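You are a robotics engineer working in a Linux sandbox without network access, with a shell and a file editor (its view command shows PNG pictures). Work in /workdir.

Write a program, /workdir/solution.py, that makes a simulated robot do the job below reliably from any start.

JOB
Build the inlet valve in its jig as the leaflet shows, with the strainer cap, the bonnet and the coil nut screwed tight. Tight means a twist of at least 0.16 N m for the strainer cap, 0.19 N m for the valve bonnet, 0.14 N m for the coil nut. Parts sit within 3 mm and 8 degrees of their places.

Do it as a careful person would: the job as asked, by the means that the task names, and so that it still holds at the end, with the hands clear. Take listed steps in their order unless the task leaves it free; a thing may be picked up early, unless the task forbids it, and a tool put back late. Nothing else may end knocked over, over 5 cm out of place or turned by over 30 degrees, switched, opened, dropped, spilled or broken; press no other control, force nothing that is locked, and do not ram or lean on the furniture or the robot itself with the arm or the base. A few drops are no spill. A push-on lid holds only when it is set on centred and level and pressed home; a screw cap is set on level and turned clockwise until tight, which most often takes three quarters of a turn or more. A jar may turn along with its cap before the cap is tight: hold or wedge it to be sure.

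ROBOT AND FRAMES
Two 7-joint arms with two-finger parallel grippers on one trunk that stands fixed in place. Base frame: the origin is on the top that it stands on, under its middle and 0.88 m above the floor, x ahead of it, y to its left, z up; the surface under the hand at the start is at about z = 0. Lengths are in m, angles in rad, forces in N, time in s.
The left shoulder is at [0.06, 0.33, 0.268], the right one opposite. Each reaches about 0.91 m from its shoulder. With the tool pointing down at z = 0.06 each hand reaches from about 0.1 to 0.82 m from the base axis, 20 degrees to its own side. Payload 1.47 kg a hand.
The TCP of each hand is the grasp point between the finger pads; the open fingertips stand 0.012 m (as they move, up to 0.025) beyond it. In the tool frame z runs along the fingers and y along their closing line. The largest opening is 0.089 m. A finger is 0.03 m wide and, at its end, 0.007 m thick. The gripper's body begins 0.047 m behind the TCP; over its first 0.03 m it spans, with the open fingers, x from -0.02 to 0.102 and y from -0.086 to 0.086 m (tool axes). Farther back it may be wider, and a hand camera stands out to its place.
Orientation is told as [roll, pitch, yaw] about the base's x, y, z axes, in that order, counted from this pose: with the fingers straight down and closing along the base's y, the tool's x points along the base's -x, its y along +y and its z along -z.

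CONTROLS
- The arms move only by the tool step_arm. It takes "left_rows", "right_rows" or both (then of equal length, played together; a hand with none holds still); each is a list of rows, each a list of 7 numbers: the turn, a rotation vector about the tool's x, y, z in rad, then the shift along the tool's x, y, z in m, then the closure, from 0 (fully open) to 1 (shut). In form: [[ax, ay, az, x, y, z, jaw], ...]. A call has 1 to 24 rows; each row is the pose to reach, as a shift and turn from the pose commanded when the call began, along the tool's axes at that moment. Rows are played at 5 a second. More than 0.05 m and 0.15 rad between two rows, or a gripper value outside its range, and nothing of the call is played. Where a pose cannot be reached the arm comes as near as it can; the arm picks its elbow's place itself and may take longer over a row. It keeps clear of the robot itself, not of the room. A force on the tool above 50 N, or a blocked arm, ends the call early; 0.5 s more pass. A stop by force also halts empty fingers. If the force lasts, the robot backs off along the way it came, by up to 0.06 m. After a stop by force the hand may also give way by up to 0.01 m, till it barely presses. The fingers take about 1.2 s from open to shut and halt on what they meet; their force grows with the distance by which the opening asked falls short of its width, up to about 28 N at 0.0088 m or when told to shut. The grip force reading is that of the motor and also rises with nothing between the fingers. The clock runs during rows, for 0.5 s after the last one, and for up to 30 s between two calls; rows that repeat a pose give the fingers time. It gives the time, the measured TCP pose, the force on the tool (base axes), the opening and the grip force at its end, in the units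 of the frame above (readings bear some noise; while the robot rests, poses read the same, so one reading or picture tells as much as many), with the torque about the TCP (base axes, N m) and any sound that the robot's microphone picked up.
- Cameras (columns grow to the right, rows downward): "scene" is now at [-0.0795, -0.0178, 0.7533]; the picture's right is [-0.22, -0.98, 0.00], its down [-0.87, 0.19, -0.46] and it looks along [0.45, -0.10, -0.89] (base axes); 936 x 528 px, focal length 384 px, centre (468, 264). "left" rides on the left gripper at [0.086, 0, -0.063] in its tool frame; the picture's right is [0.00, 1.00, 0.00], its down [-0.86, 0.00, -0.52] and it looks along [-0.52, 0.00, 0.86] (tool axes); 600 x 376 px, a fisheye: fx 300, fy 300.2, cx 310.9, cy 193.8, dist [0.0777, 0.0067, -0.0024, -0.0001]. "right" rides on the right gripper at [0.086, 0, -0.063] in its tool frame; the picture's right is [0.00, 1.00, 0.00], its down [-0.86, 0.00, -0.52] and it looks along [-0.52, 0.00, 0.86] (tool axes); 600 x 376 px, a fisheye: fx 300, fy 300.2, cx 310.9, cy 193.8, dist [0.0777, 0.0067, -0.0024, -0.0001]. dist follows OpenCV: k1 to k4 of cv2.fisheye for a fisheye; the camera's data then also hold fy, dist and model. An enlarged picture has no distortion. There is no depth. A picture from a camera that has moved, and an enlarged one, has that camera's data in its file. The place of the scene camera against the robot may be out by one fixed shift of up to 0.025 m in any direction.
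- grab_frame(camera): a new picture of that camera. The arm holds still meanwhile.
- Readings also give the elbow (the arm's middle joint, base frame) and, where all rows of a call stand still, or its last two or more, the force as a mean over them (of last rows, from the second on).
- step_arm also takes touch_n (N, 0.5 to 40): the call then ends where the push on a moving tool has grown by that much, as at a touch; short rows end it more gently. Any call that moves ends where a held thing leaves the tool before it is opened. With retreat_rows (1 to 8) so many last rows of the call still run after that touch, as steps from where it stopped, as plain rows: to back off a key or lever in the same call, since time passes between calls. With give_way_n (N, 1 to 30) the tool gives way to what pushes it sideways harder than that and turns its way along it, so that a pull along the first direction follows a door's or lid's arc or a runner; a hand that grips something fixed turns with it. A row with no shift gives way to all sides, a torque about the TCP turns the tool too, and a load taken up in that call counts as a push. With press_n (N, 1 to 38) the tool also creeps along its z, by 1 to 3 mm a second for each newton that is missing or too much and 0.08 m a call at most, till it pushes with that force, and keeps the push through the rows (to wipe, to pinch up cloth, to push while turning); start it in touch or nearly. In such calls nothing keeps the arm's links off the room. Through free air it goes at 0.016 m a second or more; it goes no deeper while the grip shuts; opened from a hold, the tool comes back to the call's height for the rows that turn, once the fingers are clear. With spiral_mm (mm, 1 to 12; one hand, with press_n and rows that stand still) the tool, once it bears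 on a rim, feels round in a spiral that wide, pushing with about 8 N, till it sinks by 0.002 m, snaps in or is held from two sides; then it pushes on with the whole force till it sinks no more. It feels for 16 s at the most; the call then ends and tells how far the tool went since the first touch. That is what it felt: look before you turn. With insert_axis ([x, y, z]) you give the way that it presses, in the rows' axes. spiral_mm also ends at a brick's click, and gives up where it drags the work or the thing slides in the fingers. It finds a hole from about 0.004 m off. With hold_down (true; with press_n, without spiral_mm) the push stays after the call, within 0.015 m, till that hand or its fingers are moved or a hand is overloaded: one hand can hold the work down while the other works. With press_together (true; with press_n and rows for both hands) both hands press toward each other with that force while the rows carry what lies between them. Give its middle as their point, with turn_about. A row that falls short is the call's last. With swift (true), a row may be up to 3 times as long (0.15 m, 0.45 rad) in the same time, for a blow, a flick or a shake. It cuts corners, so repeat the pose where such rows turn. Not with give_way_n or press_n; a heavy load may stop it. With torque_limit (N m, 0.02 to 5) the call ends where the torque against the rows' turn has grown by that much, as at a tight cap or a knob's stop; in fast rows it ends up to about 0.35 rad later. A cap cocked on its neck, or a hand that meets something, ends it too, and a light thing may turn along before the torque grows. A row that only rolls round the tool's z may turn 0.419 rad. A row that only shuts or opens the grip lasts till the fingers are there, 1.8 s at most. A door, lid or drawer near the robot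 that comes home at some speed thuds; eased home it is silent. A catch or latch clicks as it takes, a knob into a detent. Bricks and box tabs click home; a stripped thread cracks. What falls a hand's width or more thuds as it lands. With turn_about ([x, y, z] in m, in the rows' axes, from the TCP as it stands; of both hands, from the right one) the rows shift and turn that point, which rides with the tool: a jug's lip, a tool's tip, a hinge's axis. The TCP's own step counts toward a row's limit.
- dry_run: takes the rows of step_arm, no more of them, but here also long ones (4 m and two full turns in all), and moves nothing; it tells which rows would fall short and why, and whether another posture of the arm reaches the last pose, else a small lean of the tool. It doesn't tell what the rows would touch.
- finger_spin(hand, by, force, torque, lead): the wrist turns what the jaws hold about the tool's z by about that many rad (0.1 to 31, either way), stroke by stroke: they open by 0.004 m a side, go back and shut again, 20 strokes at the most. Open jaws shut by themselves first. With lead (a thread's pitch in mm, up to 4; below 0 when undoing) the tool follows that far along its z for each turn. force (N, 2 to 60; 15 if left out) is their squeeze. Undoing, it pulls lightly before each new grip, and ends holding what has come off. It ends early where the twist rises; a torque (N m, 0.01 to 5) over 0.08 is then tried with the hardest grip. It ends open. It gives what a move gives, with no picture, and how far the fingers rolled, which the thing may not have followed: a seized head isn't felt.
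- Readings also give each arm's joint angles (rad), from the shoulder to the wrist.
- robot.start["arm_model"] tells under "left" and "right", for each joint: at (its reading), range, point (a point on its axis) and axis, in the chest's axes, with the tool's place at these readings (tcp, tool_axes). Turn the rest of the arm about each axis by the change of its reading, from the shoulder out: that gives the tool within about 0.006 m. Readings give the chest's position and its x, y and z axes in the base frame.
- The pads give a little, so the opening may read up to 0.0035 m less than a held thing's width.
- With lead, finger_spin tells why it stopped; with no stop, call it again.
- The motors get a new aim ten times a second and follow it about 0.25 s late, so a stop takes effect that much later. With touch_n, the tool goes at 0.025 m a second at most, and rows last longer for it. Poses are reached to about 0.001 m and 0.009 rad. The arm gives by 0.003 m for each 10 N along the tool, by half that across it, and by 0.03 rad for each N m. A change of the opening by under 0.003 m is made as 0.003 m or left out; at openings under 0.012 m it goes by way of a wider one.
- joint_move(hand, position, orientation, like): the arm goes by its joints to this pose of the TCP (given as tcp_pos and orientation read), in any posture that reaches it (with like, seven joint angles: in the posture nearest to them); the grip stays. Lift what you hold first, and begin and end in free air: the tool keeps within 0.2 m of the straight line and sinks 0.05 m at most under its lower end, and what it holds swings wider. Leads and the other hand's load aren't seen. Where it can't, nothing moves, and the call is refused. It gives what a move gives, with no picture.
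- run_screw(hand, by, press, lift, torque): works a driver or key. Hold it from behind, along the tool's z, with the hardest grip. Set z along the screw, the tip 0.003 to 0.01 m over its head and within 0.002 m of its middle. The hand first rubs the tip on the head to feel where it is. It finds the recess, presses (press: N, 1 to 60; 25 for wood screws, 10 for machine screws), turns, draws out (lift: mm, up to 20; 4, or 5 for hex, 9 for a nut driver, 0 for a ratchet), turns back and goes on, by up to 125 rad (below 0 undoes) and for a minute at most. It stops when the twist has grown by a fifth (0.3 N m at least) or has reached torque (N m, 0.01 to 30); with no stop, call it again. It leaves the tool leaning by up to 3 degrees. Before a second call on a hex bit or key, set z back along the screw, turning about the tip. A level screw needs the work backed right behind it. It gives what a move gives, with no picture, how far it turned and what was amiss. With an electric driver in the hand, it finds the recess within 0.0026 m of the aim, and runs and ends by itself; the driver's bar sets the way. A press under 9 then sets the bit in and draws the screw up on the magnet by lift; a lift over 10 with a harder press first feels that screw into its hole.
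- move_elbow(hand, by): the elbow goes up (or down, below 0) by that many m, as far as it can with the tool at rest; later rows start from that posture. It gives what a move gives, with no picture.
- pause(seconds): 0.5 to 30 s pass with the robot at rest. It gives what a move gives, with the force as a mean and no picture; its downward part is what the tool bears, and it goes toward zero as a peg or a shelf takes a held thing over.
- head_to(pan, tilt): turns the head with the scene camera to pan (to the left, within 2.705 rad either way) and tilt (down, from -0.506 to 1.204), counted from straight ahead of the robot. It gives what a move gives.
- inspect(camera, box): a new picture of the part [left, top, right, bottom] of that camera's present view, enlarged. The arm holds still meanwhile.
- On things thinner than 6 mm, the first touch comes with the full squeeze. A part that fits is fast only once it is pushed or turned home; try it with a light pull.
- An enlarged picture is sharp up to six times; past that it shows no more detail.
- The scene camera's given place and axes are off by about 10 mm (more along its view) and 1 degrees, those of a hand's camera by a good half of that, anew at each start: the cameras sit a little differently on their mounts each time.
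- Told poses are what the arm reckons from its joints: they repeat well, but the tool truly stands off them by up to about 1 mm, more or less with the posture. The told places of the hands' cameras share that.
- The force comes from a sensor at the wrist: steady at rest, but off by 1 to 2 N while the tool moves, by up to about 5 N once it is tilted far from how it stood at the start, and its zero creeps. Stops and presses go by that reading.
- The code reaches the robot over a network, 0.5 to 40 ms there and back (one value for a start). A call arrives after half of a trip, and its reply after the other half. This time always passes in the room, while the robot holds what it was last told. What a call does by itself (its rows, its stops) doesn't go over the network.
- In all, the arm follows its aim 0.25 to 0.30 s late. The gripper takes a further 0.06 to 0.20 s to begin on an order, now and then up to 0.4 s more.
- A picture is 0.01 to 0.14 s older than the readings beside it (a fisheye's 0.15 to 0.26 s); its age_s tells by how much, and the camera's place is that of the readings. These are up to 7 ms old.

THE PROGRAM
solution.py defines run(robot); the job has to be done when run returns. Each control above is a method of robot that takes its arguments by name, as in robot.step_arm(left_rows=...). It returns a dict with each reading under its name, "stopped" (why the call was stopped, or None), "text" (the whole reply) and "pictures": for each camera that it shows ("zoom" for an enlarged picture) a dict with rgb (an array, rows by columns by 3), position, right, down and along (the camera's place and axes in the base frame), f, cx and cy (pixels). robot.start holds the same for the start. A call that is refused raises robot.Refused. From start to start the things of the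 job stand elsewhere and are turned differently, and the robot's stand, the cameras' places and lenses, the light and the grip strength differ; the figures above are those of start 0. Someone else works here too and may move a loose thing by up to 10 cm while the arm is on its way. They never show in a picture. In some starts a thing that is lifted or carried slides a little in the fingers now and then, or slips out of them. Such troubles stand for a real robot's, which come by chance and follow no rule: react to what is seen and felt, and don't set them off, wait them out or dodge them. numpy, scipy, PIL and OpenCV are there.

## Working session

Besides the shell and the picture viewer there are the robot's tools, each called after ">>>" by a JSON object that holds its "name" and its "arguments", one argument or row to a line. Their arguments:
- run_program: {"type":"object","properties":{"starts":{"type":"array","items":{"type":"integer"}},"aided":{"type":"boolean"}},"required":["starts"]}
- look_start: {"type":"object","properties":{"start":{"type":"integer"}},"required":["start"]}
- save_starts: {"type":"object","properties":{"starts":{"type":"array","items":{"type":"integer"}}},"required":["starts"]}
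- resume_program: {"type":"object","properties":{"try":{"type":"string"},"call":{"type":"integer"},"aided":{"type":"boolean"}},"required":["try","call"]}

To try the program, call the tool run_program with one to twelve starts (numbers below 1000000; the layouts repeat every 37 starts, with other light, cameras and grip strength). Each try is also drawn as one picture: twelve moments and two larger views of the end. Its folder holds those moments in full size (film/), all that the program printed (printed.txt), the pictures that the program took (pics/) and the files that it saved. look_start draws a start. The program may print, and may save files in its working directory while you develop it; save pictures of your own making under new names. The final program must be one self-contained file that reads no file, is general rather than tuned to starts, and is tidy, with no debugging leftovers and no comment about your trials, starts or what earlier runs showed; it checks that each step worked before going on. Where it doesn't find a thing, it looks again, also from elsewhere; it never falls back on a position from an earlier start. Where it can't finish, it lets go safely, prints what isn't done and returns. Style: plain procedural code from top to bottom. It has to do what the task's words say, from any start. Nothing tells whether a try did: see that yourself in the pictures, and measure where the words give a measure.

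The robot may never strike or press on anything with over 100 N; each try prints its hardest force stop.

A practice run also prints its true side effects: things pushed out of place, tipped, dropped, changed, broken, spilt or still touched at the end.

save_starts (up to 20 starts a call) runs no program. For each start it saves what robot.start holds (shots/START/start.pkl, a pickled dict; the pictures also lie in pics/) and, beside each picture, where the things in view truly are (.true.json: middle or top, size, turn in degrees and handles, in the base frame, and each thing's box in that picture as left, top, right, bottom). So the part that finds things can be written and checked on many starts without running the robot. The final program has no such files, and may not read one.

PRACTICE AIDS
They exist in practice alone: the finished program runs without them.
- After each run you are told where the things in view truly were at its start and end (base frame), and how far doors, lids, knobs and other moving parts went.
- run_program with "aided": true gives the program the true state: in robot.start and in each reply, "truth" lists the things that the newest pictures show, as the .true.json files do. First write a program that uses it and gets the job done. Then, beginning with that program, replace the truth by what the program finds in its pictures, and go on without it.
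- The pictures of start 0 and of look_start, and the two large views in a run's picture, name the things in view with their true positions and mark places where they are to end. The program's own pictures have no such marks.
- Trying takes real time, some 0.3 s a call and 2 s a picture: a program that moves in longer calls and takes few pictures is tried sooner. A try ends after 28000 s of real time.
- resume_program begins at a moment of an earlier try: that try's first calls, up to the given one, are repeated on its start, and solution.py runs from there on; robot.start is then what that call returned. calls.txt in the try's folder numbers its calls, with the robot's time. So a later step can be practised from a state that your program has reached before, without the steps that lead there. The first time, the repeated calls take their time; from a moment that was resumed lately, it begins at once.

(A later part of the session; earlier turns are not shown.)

```bash
cd /workdir && cat src/55_bench.py src/60_search.py
```

```text
# ---------------------------------------------------------------- finding the bench and the cameras' mounts

VALVE = frame([-0.035, 0.006, 0.0295])  # midway between the middles of the ports, from the board's middle
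CALIBRATION_VIEWS = [(31, 180, 0.3), (31, 90, 0.17), (0, 0, 0.2), (31, 0, 0.18), (48, -45, 0.26), (31, -90, 0.17)]
PORTS = {"large port": frame([0, -0.034, 0]), "small port": frame([0, 0.034, 0])}


def fit_sheet(thing, shot, place, slack):
    """The pose on the bench of the board or the leaflet, looked for around a place, and how well it fits."""
    poses = np.concatenate([frame(place + lift * UP) @ spin(np.arange(-30, 31, 2) * DEG) for lift in (-slack, 0, slack)])
    poses, matches = slide(thing, poses, [study(shot, 4 * MM)], 48)
    poses = poses[np.argsort(-matches)[:6]]
    for pixel in (4 * MM, 2 * MM):
        view = study(shot, pixel)
        poses = refine(thing, poses, [view], leeway([0.02, 0.02, 0.7 * slack], [FIXED, FIXED, 0.1]))
    edges, colours = likeness(thing, poses, view)
    best = (edges + colours).argmax()
    return raised(poses[best], -poses[best, 2, 3]), edges[best]


def find_sheet(name, thing, place, distance, side):
    """Looks for the board or the leaflet, if need be from several places; gives its pose and the picture."""
    for aside in (0, -0.1, 0.1, -0.2, 0.2):
        target = place + [0, aside, 0]
        shot = look_at("left", target, 0.75 * distance, distance, side)
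        if shot:
            pose, fit = fit_sheet(thing, shot, target, 15 * MM)
            if fit > 0.6:
                return pose, shot
    raise Trouble(f"the {name} isn't in sight")


def fit_mount(hand, shots):
    """Works out where a hand's camera sits, and where the valve is, from pictures of the empty ports."""
    def ports(guess):
        return cell.board @ VALVE @ frame(guess[6:9]) @ spin(guess[9]) @ np.array(list(PORTS.values()))

    def necks(poses):
        return carry(poses, PARTS["large port"].half * UP[None])[:, 0]

    def misses(guess):
        for shot, view in zip(shots, views):
            view.pose = shot.tool @ CAMERA @ nudge(guess[:6])
        errors = [project(view, necks(ports(guess))) - pixels for view, pixels in zip(views, sightings)]
        return np.r_[np.ravel(errors) * pixel, 0.2 * guess[8]] / MM

    guess = np.zeros(10)
    for pixel, reaches, depths in ((1.2 * MM, (32, 8), np.arange(-24, 25, 8)), (0.6 * MM, (7, 7), [-3, 0, 3]),
                                   (0.3 * MM, (3, 3), [0]), (0.3 * MM, (2, 2), [0])):
        cell.mount[hand] = CAMERA @ nudge(guess[:6])
        views, sightings = [study(shot, pixel) for shot in shots], []
        for view in views:
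            found, drift = [], np.zeros(3)
            for name, pose, reach in zip(PORTS, ports(guess), reaches):
                poses = frame(drift + np.outer(depths, view.pose[:3, 2]) * MM) @ pose
                poses, matches = slide(PARTS[name], poses, [view], reach)
                found.append(refine(PARTS[name], poses[[matches.argmax()]], [view], leeway(5 * pixel, 0.5 * DEG))[0])
                drift = found[-1][:3, 3] - pose[:3, 3]
            sightings.append(project(view, necks(np.array(found))))
        guess = least_squares(misses, guess, x_scale=MM, loss="soft_l1", f_scale=0.5 * pixel / MM).x
    cell.mount[hand] = CAMERA @ nudge(guess[:6])
    cell.poses.update(zip(PORTS, ports(guess)))
    return misses(guess).std() * MM


def calibrate(hand):
    """Measures a hand's camera against the valve, from all round."""
    take_turn(hand)
    target = carry(cell.board @ VALVE, PARTS["large port"].half * UP[None])[0]
    for swing in (0, 45, -30):
        shots = [look_at(hand, target, 0.075, distance, polar(np.sin(lean * DEG), (heading + swing) * DEG, np.cos(lean * DEG)))
                 for lean, heading, distance in CALIBRATION_VIEWS]
        shots = [shot for shot in shots if shot]
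        if len(shots) > 4:
            cell.wood[hand] = np.median([tones(shot.rgb[::8, ::8]) for shot in shots], (0, 1, 2))
            if fit_mount(hand, shots) < 0.3 * MM:
                return
        cell.mount[hand] = CAMERA
    raise Trouble(f"the {hand} camera doesn't make out the valve's ports")


def find_bench():
    """Finds the board, the leaflet and the valve, and where the hand cameras sit."""
    cell.board, overview = find_sheet("kit board", BOARD, np.array([0.3, -0.1, BOARD_TOP]), 0.55, UP)
    take_turn("left")
    cell.leaflet, behind = find_sheet("leaflet", LEAFLET, cell.board[:3, 3] + [0.21, 0, 0], 0.48, UP - [0.4, 0, 0])
    calibrate("left")
    cell.board = fit_sheet(BOARD, overview, cell.board[:3, 3] + BOARD_TOP * UP, 1 * MM)[0]
    cell.leaflet = fit_sheet(LEAFLET, behind, cell.leaflet[:3, 3], 1 * MM)[0]
    calibrate("right")


# ---------------------------------------------------------------- finding the parts

TILES = [(-0.095, -0.175, 0), (0.095, -0.175, 0), (0.095, 0, 0), (0.095, 0.175, 0), (-0.095, 0.175, 0), (-0.095, 0, 0)]
BOARD_LABEL = (-0.136, -0.123, -0.06, 0.06, 0, 0.012)
PLAINEST_FIRST = ("coil nut", "valve diaphragm", "valve bonnet", "solenoid coil", "strainer cap", "mesh strainer",
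                  "valve plunger", "plunger spring")


def ring_of_axes(tilts, step):
    """Directions at the given tilts, about a step apart."""
    return np.array([polar(np.sin(lean), yaw, np.cos(lean)) for lean in tilts
                     for yaw in np.linspace(0, 2 * np.pi, int(2 * np.pi * np.sin(lean) / step) + 1, endpoint=False)])


def ground(places):
    """The height of the board or the bench at places."""
    local = carry(inverse(cell.board), np.reshape(places, (-1, 3))).reshape(np.shape(places))
    return BOARD_TOP * (np.abs(local[..., :2]) < BOARD_HALF).all(-1)


def depth_below(part, poses):
    """How far the lowest point of a part is below its middle."""
    lean = tilt(poses)[..., None]
    return (part.corners[:, 0] * np.sin(lean) - part.corners[:, 1] * np.cos(lean)).max(-1)


def scored(part, poses, views):
    """How well the views bear out each pose."""
    return np.mean([likeness(part, poses, view) for view in views], 0).T @ [1, COLOUR_WEIGHT]


def turned_to_marks(part, pose, views):
    """The pose turned about its axis, and if need be over, to where the part's marks are seen."""
    marks = SimpleNamespace(**{**vars(part), "edges": part.edges[-part.marks:], "flanks": part.flanks[:0]})
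    poses = pose @ frame(axes=turn([[0, 0, 0], [np.pi, 0, 0]]))[:, None] @ spin(np.arange(0, 360, 3) * DEG)
    poses = poses.reshape(-1, 4, 4)
    return poses[(scored(marks, poses, views) + 0.05 * poses[:, 2, 2]).argmax()]


def unlikely(part, poses, leaning):
    """A penalty for poses that reach into the board or the bench, or that lean on nothing."""
    room = gaps(carry_balls(poses, part_balls(part)), [span_block(cell.board, span) for span in FIXTURES[:2]])
    misfit = np.abs(room).sum(-1) if leaning else np.abs(room.min(-1))
    return 0.05 * leaning + 0.05 * (misfit / MM - 1.5).clip(0, 6)


def fit_loose(part, shots, place, reach):
    """Poses in which a part may rest or lean near a place, fitted to pictures, and their scores; the best first."""
    coarse, middling, fine = ([study(shot, pixel) for shot in shots]
                              for pixel in (part.pixel, part.size / 30, part.size / 50))
    floors = np.unique(ground(place + polar(part.size + reach / 2, COMPASS, 0)))
    kinds = [(ring_of_axes([lean], 10 * DEG), floor, False) for lean in np.r_[0, part.rests] for floor in floors]
    if len(floors) > 1:
        kinds.append((ring_of_axes(np.arange(15, 170, 15) * DEG, 15 * DEG), 0, True))
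    found, scores = [], []
    for axes, floor, leaning in kinds:
        freedom = leeway(2 * MM, 5 * DEG) if leaning else leeway([5 * MM, 5 * MM, FIXED], [FIXED, FIXED, 5 * DEG])
        poses = along(place * [1, 1, 0], axes)
        poses = frame(np.outer(floor + depth_below(part, poses), UP)) @ poses
        poses, matches = slide(part, poses, coarse, int(reach / coarse[0].pixel))
        poses = poses[np.argsort(-matches)[:8]]
        poses = np.r_[refine(part, poses, coarse, freedom), slide(part, poses, middling, 6)[0]]
        if part.marks:
            poses = turned_to_marks(part, poses[scored(part, poses, middling).argmax()], middling)[None]
        for views in (middling, fine):
            poses = refine(part, poses, views, freedom)
        found += list(poses)
        scores += list(scored(part, poses, fine) - unlikely(part, poses, leaning))
    ranks = np.argsort(scores)[::-1]
    return np.array(found)[ranks], np.array(scores)[ranks]


def clutter(name):
    """What stands on the board and the bench besides a part."""
    solids = room_solids()[2:] + [rod(-UP, UP, 0.06)] + column_solids("left") + column_solids("right")
    return solids + [solid for other, pose in cell.poses.items() if other != name for solid in part_solids(other, pose)]


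def likely_places(part, shot, solids):
    """Places in a picture that have a part's colours and edges of all directions, and how much so."""
    view = study(shot, max(part.radius / 12, 0.6 * MM))
    eye, side = view.pose[:3, 3], len(view.tensor)

    def places(pixels, height):
        ways = rays(view, pixels)
        return eye + ways * (height - eye[2]) / ways[..., 2:]

    grid = places(np.stack(np.meshgrid(*[(np.arange(80) + 0.5) * side / 80] * 2), -1), BOARD_TOP)[..., None, :]
    lines = grid + unit(eye - grid) * np.r_[0, np.geomspace(0.008, 0.25, 10)][:, None]
    lines = np.concatenate([lines, 0 * lines[..., :1]], -1)
    weight = np.where(gaps(lines, [span_block(cell.board, BOARD_LABEL)])[..., 0] > 2 * MM, 1, 0.4)
    weight = cv2.resize(np.float32(weight * (gaps(lines, solids).min(-1) > 3 * MM)), (side, side))
    for finger in carry(shot.tool, finger_balls(WIDEST)[:, :3] * [1.2, 1, 1]).reshape(2, -1, 3):
        hull = cv2.convexHull(np.int32(project(view, finger)))
        cv2.polylines(cv2.fillConvexPoly(weight, hull, 0), [hull], True, 0, side // 30)
    colour = view.maps[2 + np.unique(part.skin[:, 5]).astype(int)].max(0) * view.foreign
    layers = np.dstack([*view.maps[:2], np.hypot(*view.maps[:2]), colour]) * weight[..., None]
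    blur = cv2.GaussianBlur(layers, (0, 0), 0.7 * part.radius / view.pixel, borderType=cv2.BORDER_CONSTANT)
    interest = (blur[..., 2] - 0.7 * np.hypot(blur[..., 0], blur[..., 1])) * blur[..., 3]
    pixels = np.argwhere((interest == cv2.dilate(interest, np.ones((25, 25)))) & (interest > 0.02))
    return zip(interest[tuple(pixels.T)], places(pixels[:, ::-1], BOARD_TOP + 0.5 * part.size))


def spot(name, tiles):
    """Places of what looks like a part in pictures of the bench; the best first."""
    part, solids, suspects, found = PARTS[name], clutter(name), [], []
    for _, place in sorted((row for tile in tiles for row in likely_places(part, tile, solids)), key=lambda row: -row[0]):
        if len(suspects) < 9 and all(length(place - other) > 1.2 * part.size for other in suspects):
            suspects.append(place)
            tile = min(tiles, key=lambda tile: length(tile.target - place))
            poses, scores = fit_loose(part, [tile], place, 0.8 * part.size + 5 * MM)
            found.append((scores[0], poses[0, :3, 3]))
    return [place for score, place in sorted(found, key=lambda row: -row[0]) if score > 0.45]


def survey(sweep):
    """Pictures that cover the board and the bench around it; each sweep is from another side."""
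    side = UP + polar(0.4 * (sweep > 0), 2.1 * sweep, 0)
    places = carry(cell.board, np.array(TILES) * (1 + 0.1 * sweep))
    tiles = [look_at(cell.hand, place, 0.135, 0.36, side) for place in places]
    return [tile for tile in tiles if tile]


def look_round(place, radius, count):
    """Close pictures of a place from different sides, one at a time."""
    eyes = []
    for _ in range(count):
        for hand in (cell.hand, other_hand(cell.hand))[:1 if eyes else 2]:
            take_turn(hand)
            aside = (tool(hand) @ cell.mount[hand])[:3, 3] - place
            shot = look_at(hand, place, radius, 0.17, polar(0.5, np.arctan2(aside[1], aside[0]), 0.86), eyes)
            if shot:
                eyes.append((shot.tool @ cell.mount[hand])[:3, 3])
                yield shot
                break


def measure(name, place):
    """Measures how a part lies near a place; tells whether it is there."""
    part, shots, scores = PARTS[name], [], [0]
    cell.poses.pop(name, None)
    for shot in look_round(place, 1.5 * part.size + 0.015, 3):
        shots.append(shot)
        poses, scores = fit_loose(part, shots, place, 0.6 * part.size + 0.01)
        if scores[0] < 0.55:
            break
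    if scores[0] > 0.68:
        cell.poses[name] = poses[0]
    return name in cell.poses


def find(name, tiles=None):
    """Finds a loose part: where it was last seen, or else anywhere on the bench."""
    if name in cell.poses and measure(name, cell.poses[name][:3, 3]):
        return
    for sweep in range(4):
        if any(measure(name, place) for place in spot(name, tiles or survey(sweep))[:5]):
            return
        tiles = None
    raise Trouble(f"the {name} isn't in sight")
```

```bash
cd /workdir && cat src/70_handling.py src/80_assembly.py
```

```text
# ---------------------------------------------------------------- taking parts and setting them down

HOVER = 0.075  # height over a grasp from which a hand comes down
STRAIGHT_UP = 15 * MM  # the part of that way which is vertical
SLACK = 10 * MM  # by how much the fingers stand wider than a part before and after they hold it
SPOTS = [(x, y, BOARD_TOP) for x in np.arange(-0.105, 0.11, 0.035) for y in np.arange(-0.12, 0.19, 0.04)
         if x > 0.02 or y > 0.11 or (x < -0.1 and y > 0.03)]  # where either hand reaches straight down


def above(poses, height):
    """Tool poses on the way up from the given ones: straight up at first, then somewhat towards the wrist."""
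    way = UP - poses[..., :3, 2]
    return frame(way * [1, 1, 0] / way[..., 2:] * max(height - STRAIGHT_UP, 0) + height * UP) @ poses


def finger_room(poses, width, solids):
    """The least room for the fingers on their way down to each pose, and as they shut there."""
    wide = finger_balls(width + SLACK)
    room = gaps(carry_balls(poses, finger_balls(width)), solids)
    for height in (0, 6 * MM, 14 * MM, 25 * MM, 40 * MM):
        room = np.minimum(room, gaps(carry_balls(above(poses, height), wide), solids))
    return room.min(-1)


def around(name, pose, width):
    """The stretches of a part that stand out beyond fingers which hold it at a width."""
    radii = np.r_[PARTS[name].grips[:, 0], 1]
    return [solid for solid, radius in zip(part_solids(name, pose), radii) if 2 * radius > width + 1 * MM]


def nearby(solids, places, reach):
    """Those of the solids that are within reach of any of the places."""
    balls = np.c_[np.reshape(places, (-1, 3)), np.zeros(np.size(places) // 3)]
    return solids[gaps(balls, solids) < reach]


def arm_room(hand, poses, width, solids):
    """The least room for the hand and the arm at each pose and on the way down to it; -1 where out of reach."""
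    room = gaps(carry_balls(poses, hand_balls(width + SLACK)), solids).min(-1)
    kept = np.flatnonzero(room > 0)
    if len(kept):
        angles, reached = postures(hand, above(poses[kept], HOVER))
        room[kept] = np.minimum(room[kept], arm_gaps(hand, angles, solids, padded_hand(width + SLACK)).min(-1) - 5 * MM)
        for height in (HOVER / 2, 0):
            angles, there = solve(hand, above(poses[kept], height), angles)
            room[kept] = np.minimum(room[kept], arm_gaps(hand, angles, solids, hand_balls(width + SLACK)).min(-1))
            reached &= there & (np.abs(angles[:, 6]) < 2.9)
        room[kept[~reached]] = -1
    return room


def shortfall(room, least, ample):
    """A cost that grows from nothing at ample room to 1 at the least, below which it is endless."""
    return np.where(room > least, ((ample - room) / (ample - least)).clip(0) ** 2, np.inf)


def holds(name, radius, low, high):
    """Tool poses at which level jaws shut across a stretch of a part, and the length that the pads get of it."""
    pose = cell.poses[name]
    yaws = COMPASS if tilt(pose) < 3 * DEG else np.arctan2(pose[1, 2], pose[0, 2]) + np.array([0, np.pi])
    pitches = np.arange(-45, 71, 15 if len(yaws) > 2 else 5) * DEG
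    tools = pointing_down(carry(pose, (low + high) / 2 * UP[None])[0], *np.meshgrid(yaws, pitches)).reshape(-1, 1, 4, 4)
    tip, span = fingertip(2 * radius), (high - low) / 2
    steps = np.meshgrid(np.arange(-0.016 - span, 0.016 + span, 3 * MM), 0, np.arange(-span, 0.02 + span, 2.5 * MM) - tip)
    tools = (tools @ frame(np.stack(steps, -1).reshape(-1, 3))).reshape(-1, 4, 4)
    x, _, z = np.moveaxis(carry(inverse(tools) @ pose, np.outer(np.arange(low + MM / 2, high, MM), UP)), -1, 0)
    overlap = ((np.abs(x) < 13.5 * MM) & (z < tip - 1 * MM) & (z > tip - 0.03)).sum(-1) * MM
    return tools[overlap > 3.5 * MM], overlap[overlap > 3.5 * MM]


def grasps(name, solids):
    """Ways to take a part as it lies, with room for the fingers: tool poses, widths and costs."""
    pose, found = cell.poses[name], []
    for radius, low, high in PARTS[name].grips[PARTS[name].grips[:, 0] > 5 * MM]:
        tools, overlap = holds(name, radius, low, high)
        kept = carry(tools, finger_balls(2 * radius)[[0, 8], :3])[..., 2].min(-1) > 1.5 * MM
        near = list(nearby(solids, pose[:3, 3], 0.09)) + around(name, pose, 2 * radius)
        costs = shortfall(finger_room(tools[kept], 2 * radius, near), 1.3 * MM, 3.5 * MM)
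        costs = costs + shortfall(overlap[kept], 3 * MM, 14 * MM) + 10 * length((inverse(tools[kept]) @ pose)[:, :3, 3])
        found.append((tools[kept], np.full(len(costs), 2 * radius), costs + 0.3 * tilt(tools[kept] @ frame(axes=TOOL_DOWN))))
    tools, widths, costs = (np.concatenate(column) for column in zip(*found))
    return tools[costs < np.inf], widths[costs < np.inf], costs[costs < np.inf]


def settings(name, held, widths, leans):
    """For each way of holding a part, the best tool pose that sets it down at one of the tilts, and its cost.

    The poses are those over the origin of a level floor. A part with a broad foot may be let go a little askew.
    """
    part, upright = PARTS[name], np.arctan2(held[:, 0, 2], -held[:, 2, 2])
    askew = 0.4 * np.arctan2(part.grips[part.grips[:, 1].argmin(), 0], part.half)
    options = [(lean * side, 0) for lean in leans for side in (-1, 1)]
    options += [(share * askew, share ** 2) for share in (-1, -0.5, 0.5, 1) if 0 in leans and askew > 10 * DEG]
    pitches = (upright + np.array(options)[:, :1] + np.pi) % (2 * np.pi) - np.pi
    tools = pointing_down((0, 0, 0), 0, pitches)
    tools = frame(depth_below(part, tools @ held)[..., None] * UP - (tools @ held)[..., :3, 3]) @ tools
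    costs = 0.3 * np.abs(pitches) + np.array(options)[:, 1:]
    for width in np.unique(widths):
        for balls, least, ample in ((finger_balls(width), 1.5, 4), (hand_balls(width + SLACK), 2, 15)):
            room = (carry(tools[:, widths == width], balls[:, :3])[..., 2] - balls[:, 3]).min(-1)
            costs[:, widths == width] += shortfall(room, least * MM, ample * MM)
    return tools[costs.argmin(0), np.arange(len(held))], costs.min(0)


def places_for(hand, name, setting, held, width):
    """Tool poses that set a part down on free spots of the board, and their costs."""
    solids = obstacles(hand, [name])
    tools = (frame(carry(cell.board, np.array(SPOTS)))[:, None] @ spin(COMPASS) @ setting).reshape(-1, 4, 4)
    near = nearby(solids[2:], tools[::len(COMPASS), :3, 3], 0.1)
    costs = shortfall(gaps(carry_balls(tools @ held, part_balls(PARTS[name])[::3]), near).min(-1), 12 * MM, 35 * MM)
    tools, costs = tools[costs < np.inf], costs[costs < np.inf]
    costs = costs + shortfall(finger_room(tools, width, near), 4 * MM, 12 * MM)
    costs = costs + shortfall(arm_room(hand, tools, width, solids[2:]), 5 * MM, 30 * MM)
    return tools[costs < np.inf], costs[costs < np.inf]


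def moves(name, leans):
    """Ways to take a part and set it down on the board at one of the tilts; the best first."""
    pose = cell.poses[name]
    tools, widths, costs = grasps(name, obstacles(cell.hand, [name]))
    if not len(tools):
        return []
    held = inverse(tools) @ pose
    setting, setting_costs = settings(name, held, widths, leans)
    costs, found = costs + setting_costs, []
    ranks = costs.argsort()
    ranks = ranks[np.unique(np.c_[tools[ranks, :3, 2], tools[ranks, :3, 0], widths[ranks]].round(2) + 0.0, axis=0, return_index=True)[1]]
    for hand in HANDS:
        totals, solids = costs[ranks] + 0.1 * (hand != cell.hand), obstacles(hand, [name])
        for width in np.unique(widths[ranks]):
            alike = widths[ranks] == width
            totals[alike] += shortfall(arm_room(hand, tools[ranks[alike]], width, solids), 2 * MM, 15 * MM)
        for total, best in sorted(zip(totals[totals < np.inf], ranks[totals < np.inf]))[:3]:
            places, place_costs = places_for(hand, name, setting[best], held[best], widths[best])
            found += [SimpleNamespace(hand=hand, grasp=tools[best], width=widths[best], rest=rest,
                                      cost=total + cost + length(rest[:3, 3] - pose[:3, 3]))
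                      for rest, cost in zip(places @ held[best], place_costs)]
    return sorted(found, key=lambda move: move.cost)


def sight(name, shot, reach=8 * MM):
    """Corrects where a part stands by one picture; tells whether the picture bears it out."""
    part, poses = PARTS[name], cell.poses[name][None]
    shot.screens = [(PARTS[other], cell.poses[other]) for other in cell.fitted if other != name]
    poses = np.r_[poses, slide(part, poses, [study(shot, part.pixel)], int(reach / part.pixel))[0]]
    for pixel in (part.size / 30, part.size / 60):
        views = [study(shot, pixel)]
        poses = np.concatenate([slide(part, pose[None], views, 4)[0] for pose in poses])
    poses = refine(part, poses, views, leeway([3 * MM, 3 * MM, FIXED], [FIXED, FIXED, 2 * DEG]))
    scores = scored(part, poses, views)
    if scores.max() > 0.6:
        cell.poses[name] = poses[scores.argmax()]
    return scores.max() > 0.6


def glance(hand, name):
    """Looks at a part from where the hand is; tells whether it is about where it was."""
    order("pause", seconds=0.5)
    return sight(name, photograph(hand, cell.poses[name][:3, 3], 1.5 * PARTS[name].size + 0.015))


def fit_held(shot, held):
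    """The poses between the fingers that suit a picture best, if the part has stayed and if it has moved; and scores.

    The pads let a part slide and swing only along them; one picture tells little about the distance from the camera.
    """
    part, place, axes = PARTS[held.name], held.pose[:3, 3], held.pose[:3, :3]
    stayed = frame(place + np.outer(np.arange(-3, 4) * MM, unit(place - cell.mount[held.hand][:3, 3])), axes)
    swings, slides = (grid.reshape(-1, 1) for grid in np.meshgrid(np.arange(-32, 33, 4) * DEG, np.arange(-14, 15) * MM))
    moved = frame(place + slides * UP, turn(swings * [0, 1, 0]) @ axes)
    middling, fine = [study(shot, part.size / 30)], [study(shot, part.size / 60)]
    moved = moved[np.argsort(-scored(part, moved, middling))[:8]]
    for views in (middling, fine):
        stayed = refine(part, stayed, views, leeway([0.1 * MM, FIXED, 0.1 * MM], [FIXED, 0.2 * DEG, FIXED]), (1.5,))
        moved = refine(part, moved, views, leeway([1 * MM, FIXED, 2 * MM], [FIXED, 5 * DEG, FIXED]))
    scores = [scored(part, poses, fine) for poses in (stayed, moved)]
    return stayed[scores[0].argmax()], moved[scores[1].argmax()], scores[0].max(), scores[1].max()


def has_slid():
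    """Looks at the part in the hand; tells whether it has moved there, and then takes note of how it sits."""
    held = cell.held
    if not holding():
        raise Trouble(f"the {held.name} has slipped out of the fingers")
    shot = photograph(held.hand, (tool(held.hand) @ held.pose)[:3, 3], PARTS[held.name].size + 0.015)
    shot.tool = np.diag([1, min((opening(held.hand) + 0.5 * MM) / held.width, 1), 1, 1])  # a soft part is squashed
    stayed, moved, stayed_score, moved_score = fit_held(shot, held)
    if moved_score < stayed_score + 0.12:
        return False
    held.pose = frame(held.pose[:3, 3] + moved[:3, 3] - stayed[:3, 3], moved[:3, :3])
    return True


def holding():
    return cell.held is not None and opening(cell.held.hand) > 0.5 * cell.held.width


def rise(hand):
    """Takes a hand up from where it holds or held a part; gives the reason if it was stopped."""
    heights = (4 * MM, 9 * MM, STRAIGHT_UP, 0.025, 0.04, 0.055, HOVER, HOVER)
    return play(hand, np.array([above(cell.aim[hand], height) for height in heights]))


def pick(name, move):
    """Takes a part from above and lifts it."""
    hand, width, held = move.hand, move.width, inverse(move.grasp) @ cell.poses[name]
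    take_turn(hand)
    set_fingers(hand, width + SLACK)
    if go_to_best(hand, above(move.grasp, HOVER)[None], 0) is None:
        raise Trouble(f"the {hand} arm finds no clear way to the {name}")
    if not glance(hand, name):
        raise Trouble(f"the {name} isn't where it was")
    grasp = cell.poses[name] @ inverse(held)
    if glide(hand, above(grasp, STRAIGHT_UP), 5 * MM, touch_n=5) or glide(hand, grasp, 3 * MM, touch_n=5):
        raise Trouble(f"the fingers met something on their way to the {name}")
    held = inverse(tool(hand)) @ cell.poses[name]
    held[1, 3] = 0
    set_fingers(hand, 0)
    if not 0.6 * width < opening(hand) < width + 2 * MM:
        raise Trouble(f"the fingers didn't shut on the {name}")
    cell.held = SimpleNamespace(hand=hand, name=name, pose=held, width=width)
    del cell.poses[name]
    if rise(hand):
        raise Trouble(f"the {name} didn't come up with the hand")


def lower(hand, goal, beyond=4 * MM):
    """Lowers what a hand holds to a pose and on until it touches; gives how far above the pose it stopped."""
    if not glide(hand, raised(goal, 6 * MM), 2 * MM, touch_n=4):
        glide(hand, raised(goal, -beyond), 1 * MM, touch_n=3)
    return tool(hand)[2, 3] - goal[2, 3]


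def release():
    """Opens the fingers and lifts the hand clear."""
    held, cell.held = cell.held, None
    cell.poses[held.name] = tool(held.hand) @ held.pose
    set_fingers(held.hand, held.width + SLACK)
    rise(held.hand)


def set_down(leans, near):
    """Sets the part in the hand down on the board at one of the tilts, as nearly in a given pose as there is room."""
    held, taken = cell.held, []
    for _ in range(6):
        setting, cost = settings(held.name, held.pose[None], np.array([held.width]), leans)
        if cost[0] == np.inf:
            setting = settings(held.name, held.pose[None], np.array([held.width]), np.arange(0, 181, 10) * DEG)[0]
        places, costs = places_for(held.hand, held.name, setting[0], held.pose, held.width)
        rests = places @ held.pose
        costs = costs + length((rests - near)[:, :3].swapaxes(1, 2)) @ [0.3, 0, 5, 10]
        costs = costs + sum(100 * (length(rests[:, :3, 3] - spot) < 0.06) for spot in taken)
        best = go_to_best(held.hand, above(places, HOVER), costs) if len(places) else None
        if best is None:
            break
        order("pause", seconds=0.5)
        if has_slid():
            continue
        if glide(held.hand, above(places[best], STRAIGHT_UP), 5 * MM, touch_n=5) or lower(held.hand, places[best]) > 8 * MM:
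            taken.append(rests[best, :3, 3])
            rise(held.hand)
            continue
        release()
        return
    raise Trouble(f"there is no room to set the {held.name} down")


# ---------------------------------------------------------------- building the valve

# In the leaflet's order: what each part goes onto, the height of its foot over the foot of that and the
# height of the fingertips over its own foot (mm), and the twist (N m) that it has to be screwed to.
STEPS = {
    "mesh strainer": ("small port", 10, 27.5, 0),
    "strainer cap": ("small port", 28, 8, 0.16),
    "valve diaphragm": ("large port", 24, 13.5, 0),
    "valve plunger": ("valve diaphragm", 4, 20, 0),
    "plunger spring": ("valve plunger", 34, 4, 0),
    "valve bonnet": ("large port", 28.5, 9, 0.19),
    "solenoid coil": ("valve bonnet", 22, 16, 0),
    "coil nut": ("valve bonnet", 58.5, 4, 0.14),
}
LEAD = 1.5  # of the threads, in mm
THREAD = 9 * MM  # a part that is to be screwed on comes to rest at most so far above its seat
EITHER_WAY_UP = ("mesh strainer", "plunger spring")


def seat(name):
    """The pose in which a part belongs; the coil's terminals point away from the robot."""
    base, height = STEPS[name][:2]
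    middle = cell.poses[base][:3, 3] + (height * MM - PARTS[base].half + PARTS[name].half) * UP
    return frame(middle, cell.poses["large port"][:3, :3])


def top_grasps(name):
    """Ways to take an upright part from straight above that also suit its seat; the best first."""
    part, pose = PARTS[name], cell.poses[name]
    tips = STEPS[name][2] * MM - part.half
    width = 2 * max(radius for radius, _, high in part.grips if high > tips)
    tools = pointing_down(pose[:3, 3] + (tips + fingertip(width)) * UP, np.arange(32) * 11.25 * DEG)
    found = []
    for hand in HANDS:
        solids = obstacles(hand, [name])
        costs = shortfall(finger_room(tools, width, list(solids) + around(name, pose, width)), 1.3 * MM, 3.5 * MM)
        costs = costs + shortfall(arm_room(hand, tools, width, solids), 3 * MM, 30 * MM) + 0.2 * (hand != cell.hand)
        if part.marks:
            costs = costs + shortfall(arm_room(hand, seat(name) @ inverse(pose) @ tools, width, solids), 3 * MM, 15 * MM)
        costs = costs + 0.03 * length(postures(hand, tools)[0] - joints(hand))
        found += [SimpleNamespace(hand=hand, grasp=grasp, width=width, cost=cost)
                  for grasp, cost in zip(tools, costs) if cost < np.inf]
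    return sorted(found, key=lambda move: move.cost)


def upright_tilts(name):
    return [0, np.pi] if name in EITHER_WAY_UP else [0]


def next_move(name):
    """The best move that stands a part up, or else one that lays it where it can be stood up from; and its tilts."""
    pose, lying, tried = cell.poses[name], PARTS[name].rests[:1], []
    options = [(move.cost, move, upright_tilts(name)) for move in moves(name, upright_tilts(name))[:1]]
    if not options or options[0][0] > 2.2:
        for move in moves(name, lying):
            if len(tried) < 10 and all(move.rest[:3, 2] @ rest[:3, 2] < 0.8 or length(move.rest[:3, 3] - rest[:3, 3]) > 0.15
                                       for rest in tried):
                tried.append(move.rest)
                cell.poses[name] = move.rest
                options += [(move.cost + 0.3 + onward.cost, move, lying) for onward in moves(name, upright_tilts(name))[:1]]
        cell.poses[name] = pose
    if not options:
        raise Trouble(f"there is no room to stand the {name} up")
    return min(options, key=lambda option: option[0])[1:]


def make_ready(name):
    """Stands a part upright where a hand can take it from above, if need be by way of its side; gives that grasp."""
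    for _ in range(4):
        if name in EITHER_WAY_UP and tilt(cell.poses[name]) > 90 * DEG:
            cell.poses[name] = cell.poses[name] @ frame(axes=turn([np.pi, 0, 0]))
        ready = top_grasps(name) if tilt(cell.poses[name]) < 4 * DEG else []
        if ready:
            return ready[0]
        move, leans = next_move(name)
        pick(name, move)
        set_down(leans, move.rest)
        find(name)
    raise Trouble(f"the {name} doesn't stay upright")


def insert(name):
    """Brings the part in the hand beside its seat, looks at the seat and lowers the part into it, or onto its thread."""
    hand, part, (base, _, _, twist) = cell.held.hand, PARTS[name], STEPS[name]
    top = max(cell.poses[other][2, 3] + PARTS[other].half for other in cell.fitted)
    lift = max(top + 0.02 - seat(name)[2, 3] + part.half, 0.04)
    turns = spin(np.zeros(1) if part.marks else COMPASS)
    if go_to_best(hand, raised(seat(name) @ turns @ inverse(cell.held.pose), lift) @ frame([-0.04, 0, 0]), 0) is None:
        raise Trouble(f"the {hand} arm finds no clear way to the valve")
    if not glance(hand, base):
        raise Trouble(f"the {base} isn't in sight")
    goal = frame(seat(name)[:3, 3], cell.aim[hand][:3, :3]) @ frame(-cell.held.pose[:3, 3])
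    if glide(hand, raised(goal, lift)) or has_slid():
        raise Trouble(f"the {name} has moved in the fingers")
    allowed = 2 * MM + THREAD * (twist > 0)
    if lower(hand, goal) > allowed and holding():
        play(hand, np.array([cell.aim[hand]] * 3), press_n=8, spiral_mm=3)
    if tool(hand)[2, 3] - goal[2, 3] > allowed or not holding():
        raise Trouble(f"the {name} doesn't go down into its seat")


def screw_on(name):
    """Turns the part in the hand clockwise till it takes twice the twist asked for; it is let go."""
    held, rolled = cell.held, 0
    hand, start = held.hand, tool(held.hand)[2, 3]
    cell.held, cell.poses[name] = None, tool(hand) @ held.pose
    while rolled < 60:
        reply = order("finger_spin", hand=hand, by=15, force=25, torque=2 * STEPS[name][3], lead=LEAD)
        cell.aim[hand], cell.closure[hand] = tool(hand), 1 - opening(hand) / 0.089
        rolled += reply["fingers rolled"]
        if reply["stopped"]:
            break
        place = np.r_[seat(name)[:2, 3], max(start - rolled * LEAD * MM / (2 * np.pi), start - 5 * MM)]
        glide(hand, pointing_down(place, np.arctan2(-cell.aim[hand][1, 0], -cell.aim[hand][0, 0])))
    rise(hand)
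    if "rose to the torque" not in (reply["stopped"] or ""):
        raise Trouble(f"the {name} doesn't come tight")


def fit_seated(name, shots):
    """The pose near its seat in which pictures show a part, and its score."""
    part = PARTS[name]
    for shot in shots:
        shot.screens = [(PARTS[other], cell.poses[other]) for other in cell.fitted]
    poses = np.array([raised(seat(name), height * MM) for height in range(0, 13, 2)])
    for pixel in (part.size / 30, part.size / 60):
        views = [study(shot, pixel) for shot in shots]
        poses = np.concatenate([slide(part, pose[None], views, 4)[0] for pose in poses])
    poses = refine(part, poses, views, leeway(1 * MM, [1 * DEG, 1 * DEG, 3 * DEG]))
    pose = poses[scored(part, poses, views).argmax()]
    pose = turned_to_marks(part, pose, views) if part.marks else pose
    poses = refine(part, pose[None], views, leeway(1 * MM, [1 * DEG, 1 * DEG, 3 * DEG]))
    return poses[0], scored(part, poses, views)[0]


def is_seated(name):
    """Looks at a part's seat from several sides; tells whether the part sits in it."""
    cell.poses[name] = seat(name)
    pose, score = fit_seated(name, list(look_round(seat(name)[:3, 3], 1.5 * PARTS[name].size + 0.015, 3)))
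    return True


def recover():
    """Gets the hand free and up after a trouble."""
    hand, held = cell.hand, cell.held
    if holding():
        if (tool(hand) @ held.pose)[2, 3] < 0.13:
            rise(hand)
        has_slid()
        set_down(upright_tilts(held.name), tool(hand) @ held.pose)
        return
    if held:
        cell.held, cell.poses[held.name] = None, tool(hand) @ held.pose
    set_fingers(hand, opening(hand) + SLACK)
    if tool(hand)[2, 3] < 0.11:
        rise(hand)


def fit(name):
    """Does one step of the leaflet."""
    for attempt in range(6):
        try:
            if attempt:
                recover()
            if attempt or tilt(cell.poses[name]) > 4 * DEG:
                find(name)
            pick(name, make_ready(name))
            insert(name)
            if STEPS[name][3]:
                screw_on(name)
            else:
                release()
            if not is_seated(name):
                raise Trouble(f"the {name} doesn't sit right")
            cell.fitted.append(name)
            return
        except Trouble as trouble:
            print(f"{name}: {trouble}")
    raise Trouble(f"the {name} doesn't go in")


def find_parts():
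    """Looks over the bench and measures how each loose part lies."""
    tiles, board = survey(0), raised(cell.board, BOARD_TOP)[None]
    for pixel in (2 * MM, 1 * MM):
        board = refine(BOARD, board, [study(tile, pixel) for tile in tiles], leeway([0.02, 0.02, FIXED], [FIXED, FIXED, 0.1]))
    cell.board = raised(board[0], -board[0, 2, 3])
    for name in PLAINEST_FIRST:
        find(name, tiles)


def begin(robot):
    cell.robot, cell.reading, cell.hand, cell.held = robot, robot.start, "left", None
    cell.board, cell.leaflet, cell.poses, cell.fitted = None, None, {}, list(PORTS)
    cell.aim = {hand: tool(hand) for hand in HANDS}
    cell.parked = {hand: joints(hand) for hand in HANDS}
    cell.closure = dict.fromkeys(HANDS, 0.0)
    cell.mount = dict.fromkeys(HANDS, CAMERA)
    cell.wood = dict.fromkeys(HANDS, np.array([0.16, -0.32, 4.9]))


def run(robot):
    begin(robot)
    find_bench()
    find_parts()
    for name in STEPS:
        fit(name)
    for hand in HANDS:
        park(hand)
```

```bash
cd /workdir && cat exp/lib.py && cat resume.py build.py dev.py show.py && ls runs exp && cat exp/x1.py
```

```text
import pickle, time, base64, zlib, traceback
SHOTS=[]; TT={}; TAG=['']; CK={}
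np.set_printoptions(suppress=True,linewidth=170,precision=4)
LOG=[]
def say(*a): LOG.append(f"[{cell.reading['t']:6.1f}] "+' '.join(map(str,a)))
_print=print
def print(*a): say('PRINT',*a); _print(*a)
def desc(P): return f"({P[0,3]*1e3:.1f},{P[1,3]*1e3:.1f},{P[2,3]*1e3:.1f}) tilt {tilt(P)/DEG:.1f} az {np.arctan2(P[1,2],P[0,2])/DEG:.0f}"
def pitch_of(T): return np.arctan2(T[2,0],-T[2,2])/DEG
_photo=photograph
def photograph(hand,target,radius):
    s=_photo(hand,target,radius)
    SHOTS.append(SimpleNamespace(**{**vars(s),'rgb':cv2.imencode('.jpg',s.rgb,[1,97,cv2.IMWRITE_JPEG_SAMPLING_FACTOR,cv2.IMWRITE_JPEG_SAMPLING_FACTOR_444])[1],'views':{},'tag':TAG[0],'target':np.array(target),'width':opening(hand),
        't':cell.reading['t'],'held':cell.held and SimpleNamespace(**vars(cell.held)),'poses':dict(cell.poses),'fitted':list(cell.fitted),'truth':dict(TT)}))
    return s
_order=order
def order(control,**k):
    r=_order(control,**k)
    tr=r.get('truth') or []
    for t in (tr['things'] if isinstance(tr,dict) else tr): TT[t['name']]=t
    odd=[x for x in r if x not in KEYS and not any(w in x for w in('mean force','joints allow','times; it has','stopped in row'))]
    h=k.get('hand') or ('left' if 'left_rows' in k else 'right' if 'right_rows' in k else cell.hand)
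    st=r.get('stopped')
    if st or odd or control=='finger_spin' or 'press_n' in k:
        say('   ',control,{a:b for a,b in k.items() if 'rows' not in a and a not in('like','position','orientation','hand')},'->',st and st.replace("the force on the tool changed by as much as was asked; the commanded pose now lies on the row's line, as far along as the tool got",'TOUCH'),{x:r[x] for x in odd if x not in str(st)} or '','xyz',(tool(h)[:3,3]*1e3).round(1),'F',r.get(h+'_contact_force'),'T',r.get(h+'_wrist_torque'),'w %.1f'%(opening(h)*1e3))
    if VERBOSE and control in VERBOSE: say(r['text'])
    return r
VERBOSE=[]
KEYS={'stopped','text','t','chest position','chest axes','head pan, tilt','pictures','arm_model','truth'}|{h+'_'+k for h in HANDS for k in('tcp_pos','orientation','contact_force','wrist_torque','grip_width','gripper_force','joint angles','elbow')}
def wrap(fn,before=None,after=None):
    f=globals()[fn]
    def g(*a,**k):
        if before: before(*a,**k)
        r=f(*a,**k)
        if after: after(r,*a,**k)
        return r
    globals()[fn]=g
def checkpoint(name):
    st={k:v for k,v in vars(cell).items() if k!='robot'}
    st['reading']={k:v for k,v in cell.reading.items() if k not in('pictures','text')}
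    s=cell.robot.start
    start={'arm_model':s['arm_model'],'chest position':s['chest position'],'pictures':{h:{**s['pictures'][h],'rgb':np.zeros(s['pictures'][h]['rgb'].shape[:2]+(0,))} for h in HANDS}}
    CK[name+'@%.1f'%cell.reading['t']]=pickle.dumps((st,start))
def save():
    open('log.txt','w').write('\n'.join(LOG)+'\n')
    pickle.dump(SHOTS,open('shots.pkl','wb')); pickle.dump(TT,open('truth.pkl','wb')); pickle.dump(CK,open('ck.pkl','wb'))
    pickle.dump((cell.board,cell.leaflet,cell.mount,cell.wood,cell.poses),open('cal.pkl','wb'))
def tagged(t): TAG[0]=t
def err(name):
    if name in TT and name in cell.poses: return 'truth '+str(np.array(TT[name]['centre'])*1e3)+' tilt '+str(TT[name]['tilt'])
    return ''
wrap('find_bench',lambda: tagged('bench'))
wrap('survey',lambda s: (tagged('tile'),say('survey',s)))
wrap('measure',lambda n,p: tagged('m:'+n),lambda r,n,p: say('measure',n,desc(cell.poses[n]) if r else ('NOT at',p),err(n)))
wrap('fit',lambda n: (CUR.__setitem__(0,n),checkpoint(n),say('=====',n)))
wrap('pick',lambda n,m: (tagged('p:'+n),say('pick',m.hand,n,'pitch %.0f w %.1f cost %.2f'%(pitch_of(m.grasp),m.width*1e3,m.cost))),lambda r,n,m: say('  picked w %.1f grip %.1f'%(opening(m.hand)*1e3,cell.reading[m.hand+'_gripper_force']),'held',cell.held.pose[:3,3]*1e3,'F',cell.reading[m.hand+'_contact_force']))
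wrap('set_down',lambda l,n: (tagged('s:'+cell.held.name),say('set_down',desc(n))))
wrap('release',lambda: say('  release pitch %.0f'%pitch_of(tool(cell.hand)),desc(tool(cell.hand)@cell.held.pose)))
wrap('is_seated',lambda n: tagged('c:'+n))
def seatsay(r,n,shots):
    d=inverse(seat(n))@r[0]
    say('  seated? d',(r[0][:3,3]-seat(n)[:3,3]).round(4)*1e3,'tilt %.1f yaw %.1f score %.2f'%(tilt(d)/DEG,np.arctan2(d[1,0],d[0,0])/DEG,r[1]),err(n),TT.get(n,{}).get('yaw'))
wrap('fit_seated',None,seatsay)
def heldsay(r,shot,held):
    d=r[1][:3,3]-r[0][:3,3]; a=turn_vector(r[1][:3,:3]@held.pose[:3,:3].T)[1]/DEG
    say('  in hand dx %.1f dz %.1f swing %.1f score %.2f %.2f'%(d[0]*1e3,d[2]*1e3,a,r[2],r[3]),'SLID' if r[3]>r[2]+0.12 else '')
wrap('fit_held',None,heldsay)
wrap('insert',lambda n: (checkpoint('insert '+n),tagged('i:'+n)))
wrap('lower',None,lambda r,*a,**k: say('  lowered, above goal by %.1f'%(r*1e3)))
wrap('screw_on',lambda n: checkpoint('screw '+n))
wrap('recover',lambda: checkpoint('recover '+CUR[0]))
CUR=['']
_sight=sight
def sight(name,shot,*a):
    P=cell.poses[name]; r=_sight(name,shot,*a)
    say('  sight',name,r,'moved',(cell.poses[name]-P)[:3,3]*1e3,err(name)); return r
class Proxy:
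    def __init__(s,robot,start): s._r=robot; s.start={**robot.start,**start}
    def __getattr__(s,k): return getattr(s._r,k)
def restore(robot):
    st,start=pickle.loads(zlib.decompress(base64.b64decode(RESUME[1])))
    vars(cell).update(st); cell.robot=Proxy(robot,start)
RESUME=None
_run=run
def run(robot):
    t0=time.time()
    try:
        if RESUME: restore(robot); resumed(RESUME[0])
        else: _run(robot)
    except Exception: say(traceback.format_exc()); _print('EXC',traceback.format_exc().strip().split('\n')[-1])
    finally:
        save(); print('real',round(time.time()-t0),'robot',cell.reading['t'])
def resumed(key):
    name=key.split('@')[0]; names=list(STEPS)
    if name not in STEPS:
        what,name=name.split(' ',1)
        first=names.index(name); CUR[0]=name
        if what=='recover': recover(); find(name)
        else:
            if what=='insert': insert(name)
            screw_on(name) if STEPS[name][3] else release()
            is_seated(name); cell.fitted.append(name); first+=1
    else: first=names.index(name)
    for name in names[first:]: fit(name)
    for hand in HANDS: park(hand)
"""python3 resume.py RUN 'key prefix' [extra files]: builds solution.py that resumes there; prints the call number."""
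import sys,pickle,zlib,base64,subprocess
run,key=sys.argv[1:3]
CK=pickle.load(open(f'/workdir/runs/{run}/ck.pkl','rb'))
ks=[k for k in CK if k.startswith(key)]
if not ks: print(list(CK)); sys.exit()
k=ks[0]; t=float(k.split('@')[1])
calls=[l.split() for l in open(f'/workdir/runs/{run}/calls.txt')]
c=[l for l in calls if len(l)>2 and abs(float(l[1])-t)<0.16]
subprocess.run(['python3','/workdir/build.py','exp/lib.py',*sys.argv[3:]])
open('/workdir/solution.py','a').write(f"\nRESUME=({k!r},{base64.b64encode(zlib.compress(CK[k]))!r})\n")
print(k,c)
import sys,glob
s=''.join(open(f).read() for f in sorted(glob.glob('/workdir/src/*.py')))
for f in sys.argv[1:]: s+='\n'+open(f).read()
open('/workdir/solution.py','w').write(s.rstrip()+'\n')
import glob,pickle,sys,json,time
from types import SimpleNamespace as NS
for f in sorted(glob.glob('/workdir/src/*.py')): exec(compile(open(f).read(),f,'exec'),globals())
from mont import mont
np.set_printoptions(suppress=True,linewidth=170,precision=4)
def loadshots(run):
    out=[]
    for s in pickle.load(open(f'/workdir/runs/{run}/shots.pkl','rb')):
        if isinstance(s,dict):
            s=NS(hand=s['hand'],tool=s['tcp'],rgb=s['rgb'],focal=s['f'],centre=np.array([s['cx'],s['cy']]),range=length((s['tcp']@CAMERA)[:3,3]-s['target']),tag=s['tag'],target=s['target'])
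        if s.rgb.ndim<3: s.rgb=cv2.imdecode(s.rgb,1)
        s.views={}; s.screens=[]; out.append(s)
    return out
def overlay(shot,items,col=(255,0,255),im=None):
    v=NS(pose=shot.tool@cell.mount[shot.hand],focal=shot.focal,centre=shot.centre,screens=[])
    im=shot.rgb[...,::-1].copy() if im is None else im
    for part,pose in items:
        P,W,seen=outline(part,pose,v)
        for u in project(v,P)[seen]: cv2.circle(im,tuple(np.round(u*8).astype(int)),9,col,-1,cv2.LINE_AA,3)
    return im
cell.mount={h:CAMERA for h in HANDS}; cell.wood={h:np.zeros(3) for h in HANDS}
import tl
class Fake:
    Refused=RuntimeError
    def __init__(s,n):
        s.start=tl.start(n); s.r={k:v for k,v in s.start.items() if k!='pictures'}; s.log=[]
    def setq(s,h,q):
        T=chain(h,np.array(q))[0]; s.r=dict(s.r); s.r[h+'_joint angles']=list(q); s.r[h+'_tcp_pos']=T[:3,3]
        s.r[h+'_orientation']=Rotation.from_matrix(T[:3,:3]@TOOL_DOWN).as_euler('xyz'); s.r['stopped']=None; return s.r
    def joint_move(s,hand,position,like,orientation): s.log.append((hand,np.round(like,2))); return s.setq(hand,like)
    def pause(s,seconds): return s.r
def setup(n):
    cell.robot=Fake(n); cell.reading=cell.robot.r; cell.held=None; cell.poses={}
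    cell.aim={h:tool(h) for h in HANDS}; cell.closure={h:0. for h in HANDS}; cell.fitted=[]; cell.hand='right'
    cell.parked={h:postures(h,pointing_down(PARKING[h],0.,0.3))[0] for h in HANDS}
    T=tl.truth(n); cell.board=frame([0.3,-0.17 if n%37 in(16,20,28,32) else -0.12,0]); cell.leaflet=frame([0.5,cell.board[1,3],0])
    if 'valve leaflet' in T:
        L=T['valve leaflet']; cell.leaflet=frame([*L['centre'][:2],0])@spin((L['yaw']+90)*DEG)@frame([-L['size'][1]/2,0,0])
    return T
def put(h,p,yaw,pitch=0):
    q,ok=postures(h,pointing_down(p,yaw,pitch)); assert ok; cell.reading=cell.robot.setq(h,q); cell.aim[h]=tool(h)
NAMES=list(PARTS)[:8]
def useRun(run):
    b,l,m,w,p=pickle.load(open(f'/workdir/runs/{run}/cal.pkl','rb'))
    n=int(run.split('start')[1]); setup(n%37)
    cell.board,cell.leaflet,cell.mount,cell.wood,cell.poses=b,l,m,w,dict(p)
    return loadshots(run),tl.truth(n%37)
def useRun2(run):
    S,T=useRun(run); T=pickle.load(open(f'/workdir/runs/{run}/truth.pkl','rb'))
    tiles=[s for s in S if s.tag=='tile']; b=raised(cell.board,BOARD_TOP)
    for px in (2*MM,1*MM): b=refine(BOARD,b[None],[study(s,px) for s in tiles],leeway([0.02,0.02,FIXED],[FIXED,FIXED,0.1]))[0]
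    cell.board=raised(b,-b[2,3]); return S,T
def crop(s,part,pose,n=220,c=None):
    v=study(s,1e-5); c=pose[:3,3] if c is None else c; u=project(v,c); h=int(1.25*size(part)/v.pixel)+4
    im=cv2.resize(cv2.getRectSubPix(s.rgb[...,::-1].copy(),(2*h,2*h),tuple(map(float,u))),(n,n),interpolation=cv2.INTER_AREA if 2*h>n else cv2.INTER_CUBIC)
    Q,W,seen=outline(part,pose,v)
    for q in ((project(v,Q)[seen]-u)/h+1)*n/2-0.5: cv2.circle(im,tuple(np.round(q*8).astype(int)),6,(255,0,255),-1,cv2.LINE_AA,3)
    return im
R14=[f'014_start{r}' for r in (77,81,82,84,88,90,91,97,98,99,105,109)]
def size(p): return p.size
"""python3 show.py RUN [cols width idx...]"""
import sys,pickle,cv2
from mont import mont
S=pickle.load(open('runs/'+sys.argv[1]+'/shots.pkl','rb'))
if len(sys.argv)==2: print([(i,s.tag,s.t) for i,s in enumerate(S)]); sys.exit()
ims=[]
for i in map(int,sys.argv[4:]):
    im=cv2.imdecode(S[i].rgb,1)[...,::-1].copy(); cv2.putText(im,f'{i} {S[i].tag}',(5,30),0,0.9,(255,0,255),2); ims.append(im)
mont(ims,int(sys.argv[2]),'pics/a.png',int(sys.argv[3]))
exp:
base0.py
e1.py
e2.py
e3.py
lib.py
p1.py
p2.py
p3.py
p4.py
x1.py

runs:
003_start3
004_start3
005_start3
006_start3
007_start13
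008_start33
009_start33
010_start33
011_start33
012_start0
012_start16
012_start23
012_start4
013_start37
013_start41
013_start53
013_start57
013_start60
013_start65
014_start105
014_start109
014_start77
014_start81
014_start82
014_start84
014_start88
014_start90
014_start91
014_start97
014_start98
014_start99
015_start98
016_start98
017_start42
017_start50
017_start70
018_start50
019_start50
020_start50
021_start42
022_start42
023_start42
def resumed(key):
    h=cell.held.hand; start=tool(h)
    def st(tag):
        order('grab_frame',camera=h); order('grab_frame',camera='scene')
        say(tag,[(n[-4:],TT[n]['yaw'],TT[n]['centre'][2]) for n in('coil nut','solenoid coil','valve bonnet','inlet valve body')])
    st('start')
    for by in (15,15,4,2,2,2,2):
        r=order("finger_spin", hand=h, by=by, force=25, torque=0.18, lead=1.5); st('spin')
        if r['stopped']: break
    cell.aim[h]=tool(h)
    def twist(limit,angle):
        set_fingers(h,0.04); cell.aim[h]=tool(h); set_fingers(h,0); a=cell.aim[h]; z=order('pause',seconds=0.5)[h+'_wrist_torque'][2]
        out=[]
        for k in range(1,angle):
            play(h,np.array([a@spin(k*0.035)]*2)); r=cell.reading; out.append((round(turn_vector((inverse(a)@tool(h))[:3,:3])[2]/DEG,1),round(r[h+'_wrist_torque'][2]-z,3)))
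            if abs(out[-1][1])>limit: break
        say(out); set_fingers(h,0.04); st('twist'); glide(h,a)
    twist(0.25,14)
    for tq in (0.21,0.28,0.35,0.5,0.8):
        r=order("finger_spin", hand=h, by=2, force=25, torque=tq, lead=1.5); st('spin'); say([l for l in r['text'].split('\n') if 'sound' in l or 'hear' in l])
```

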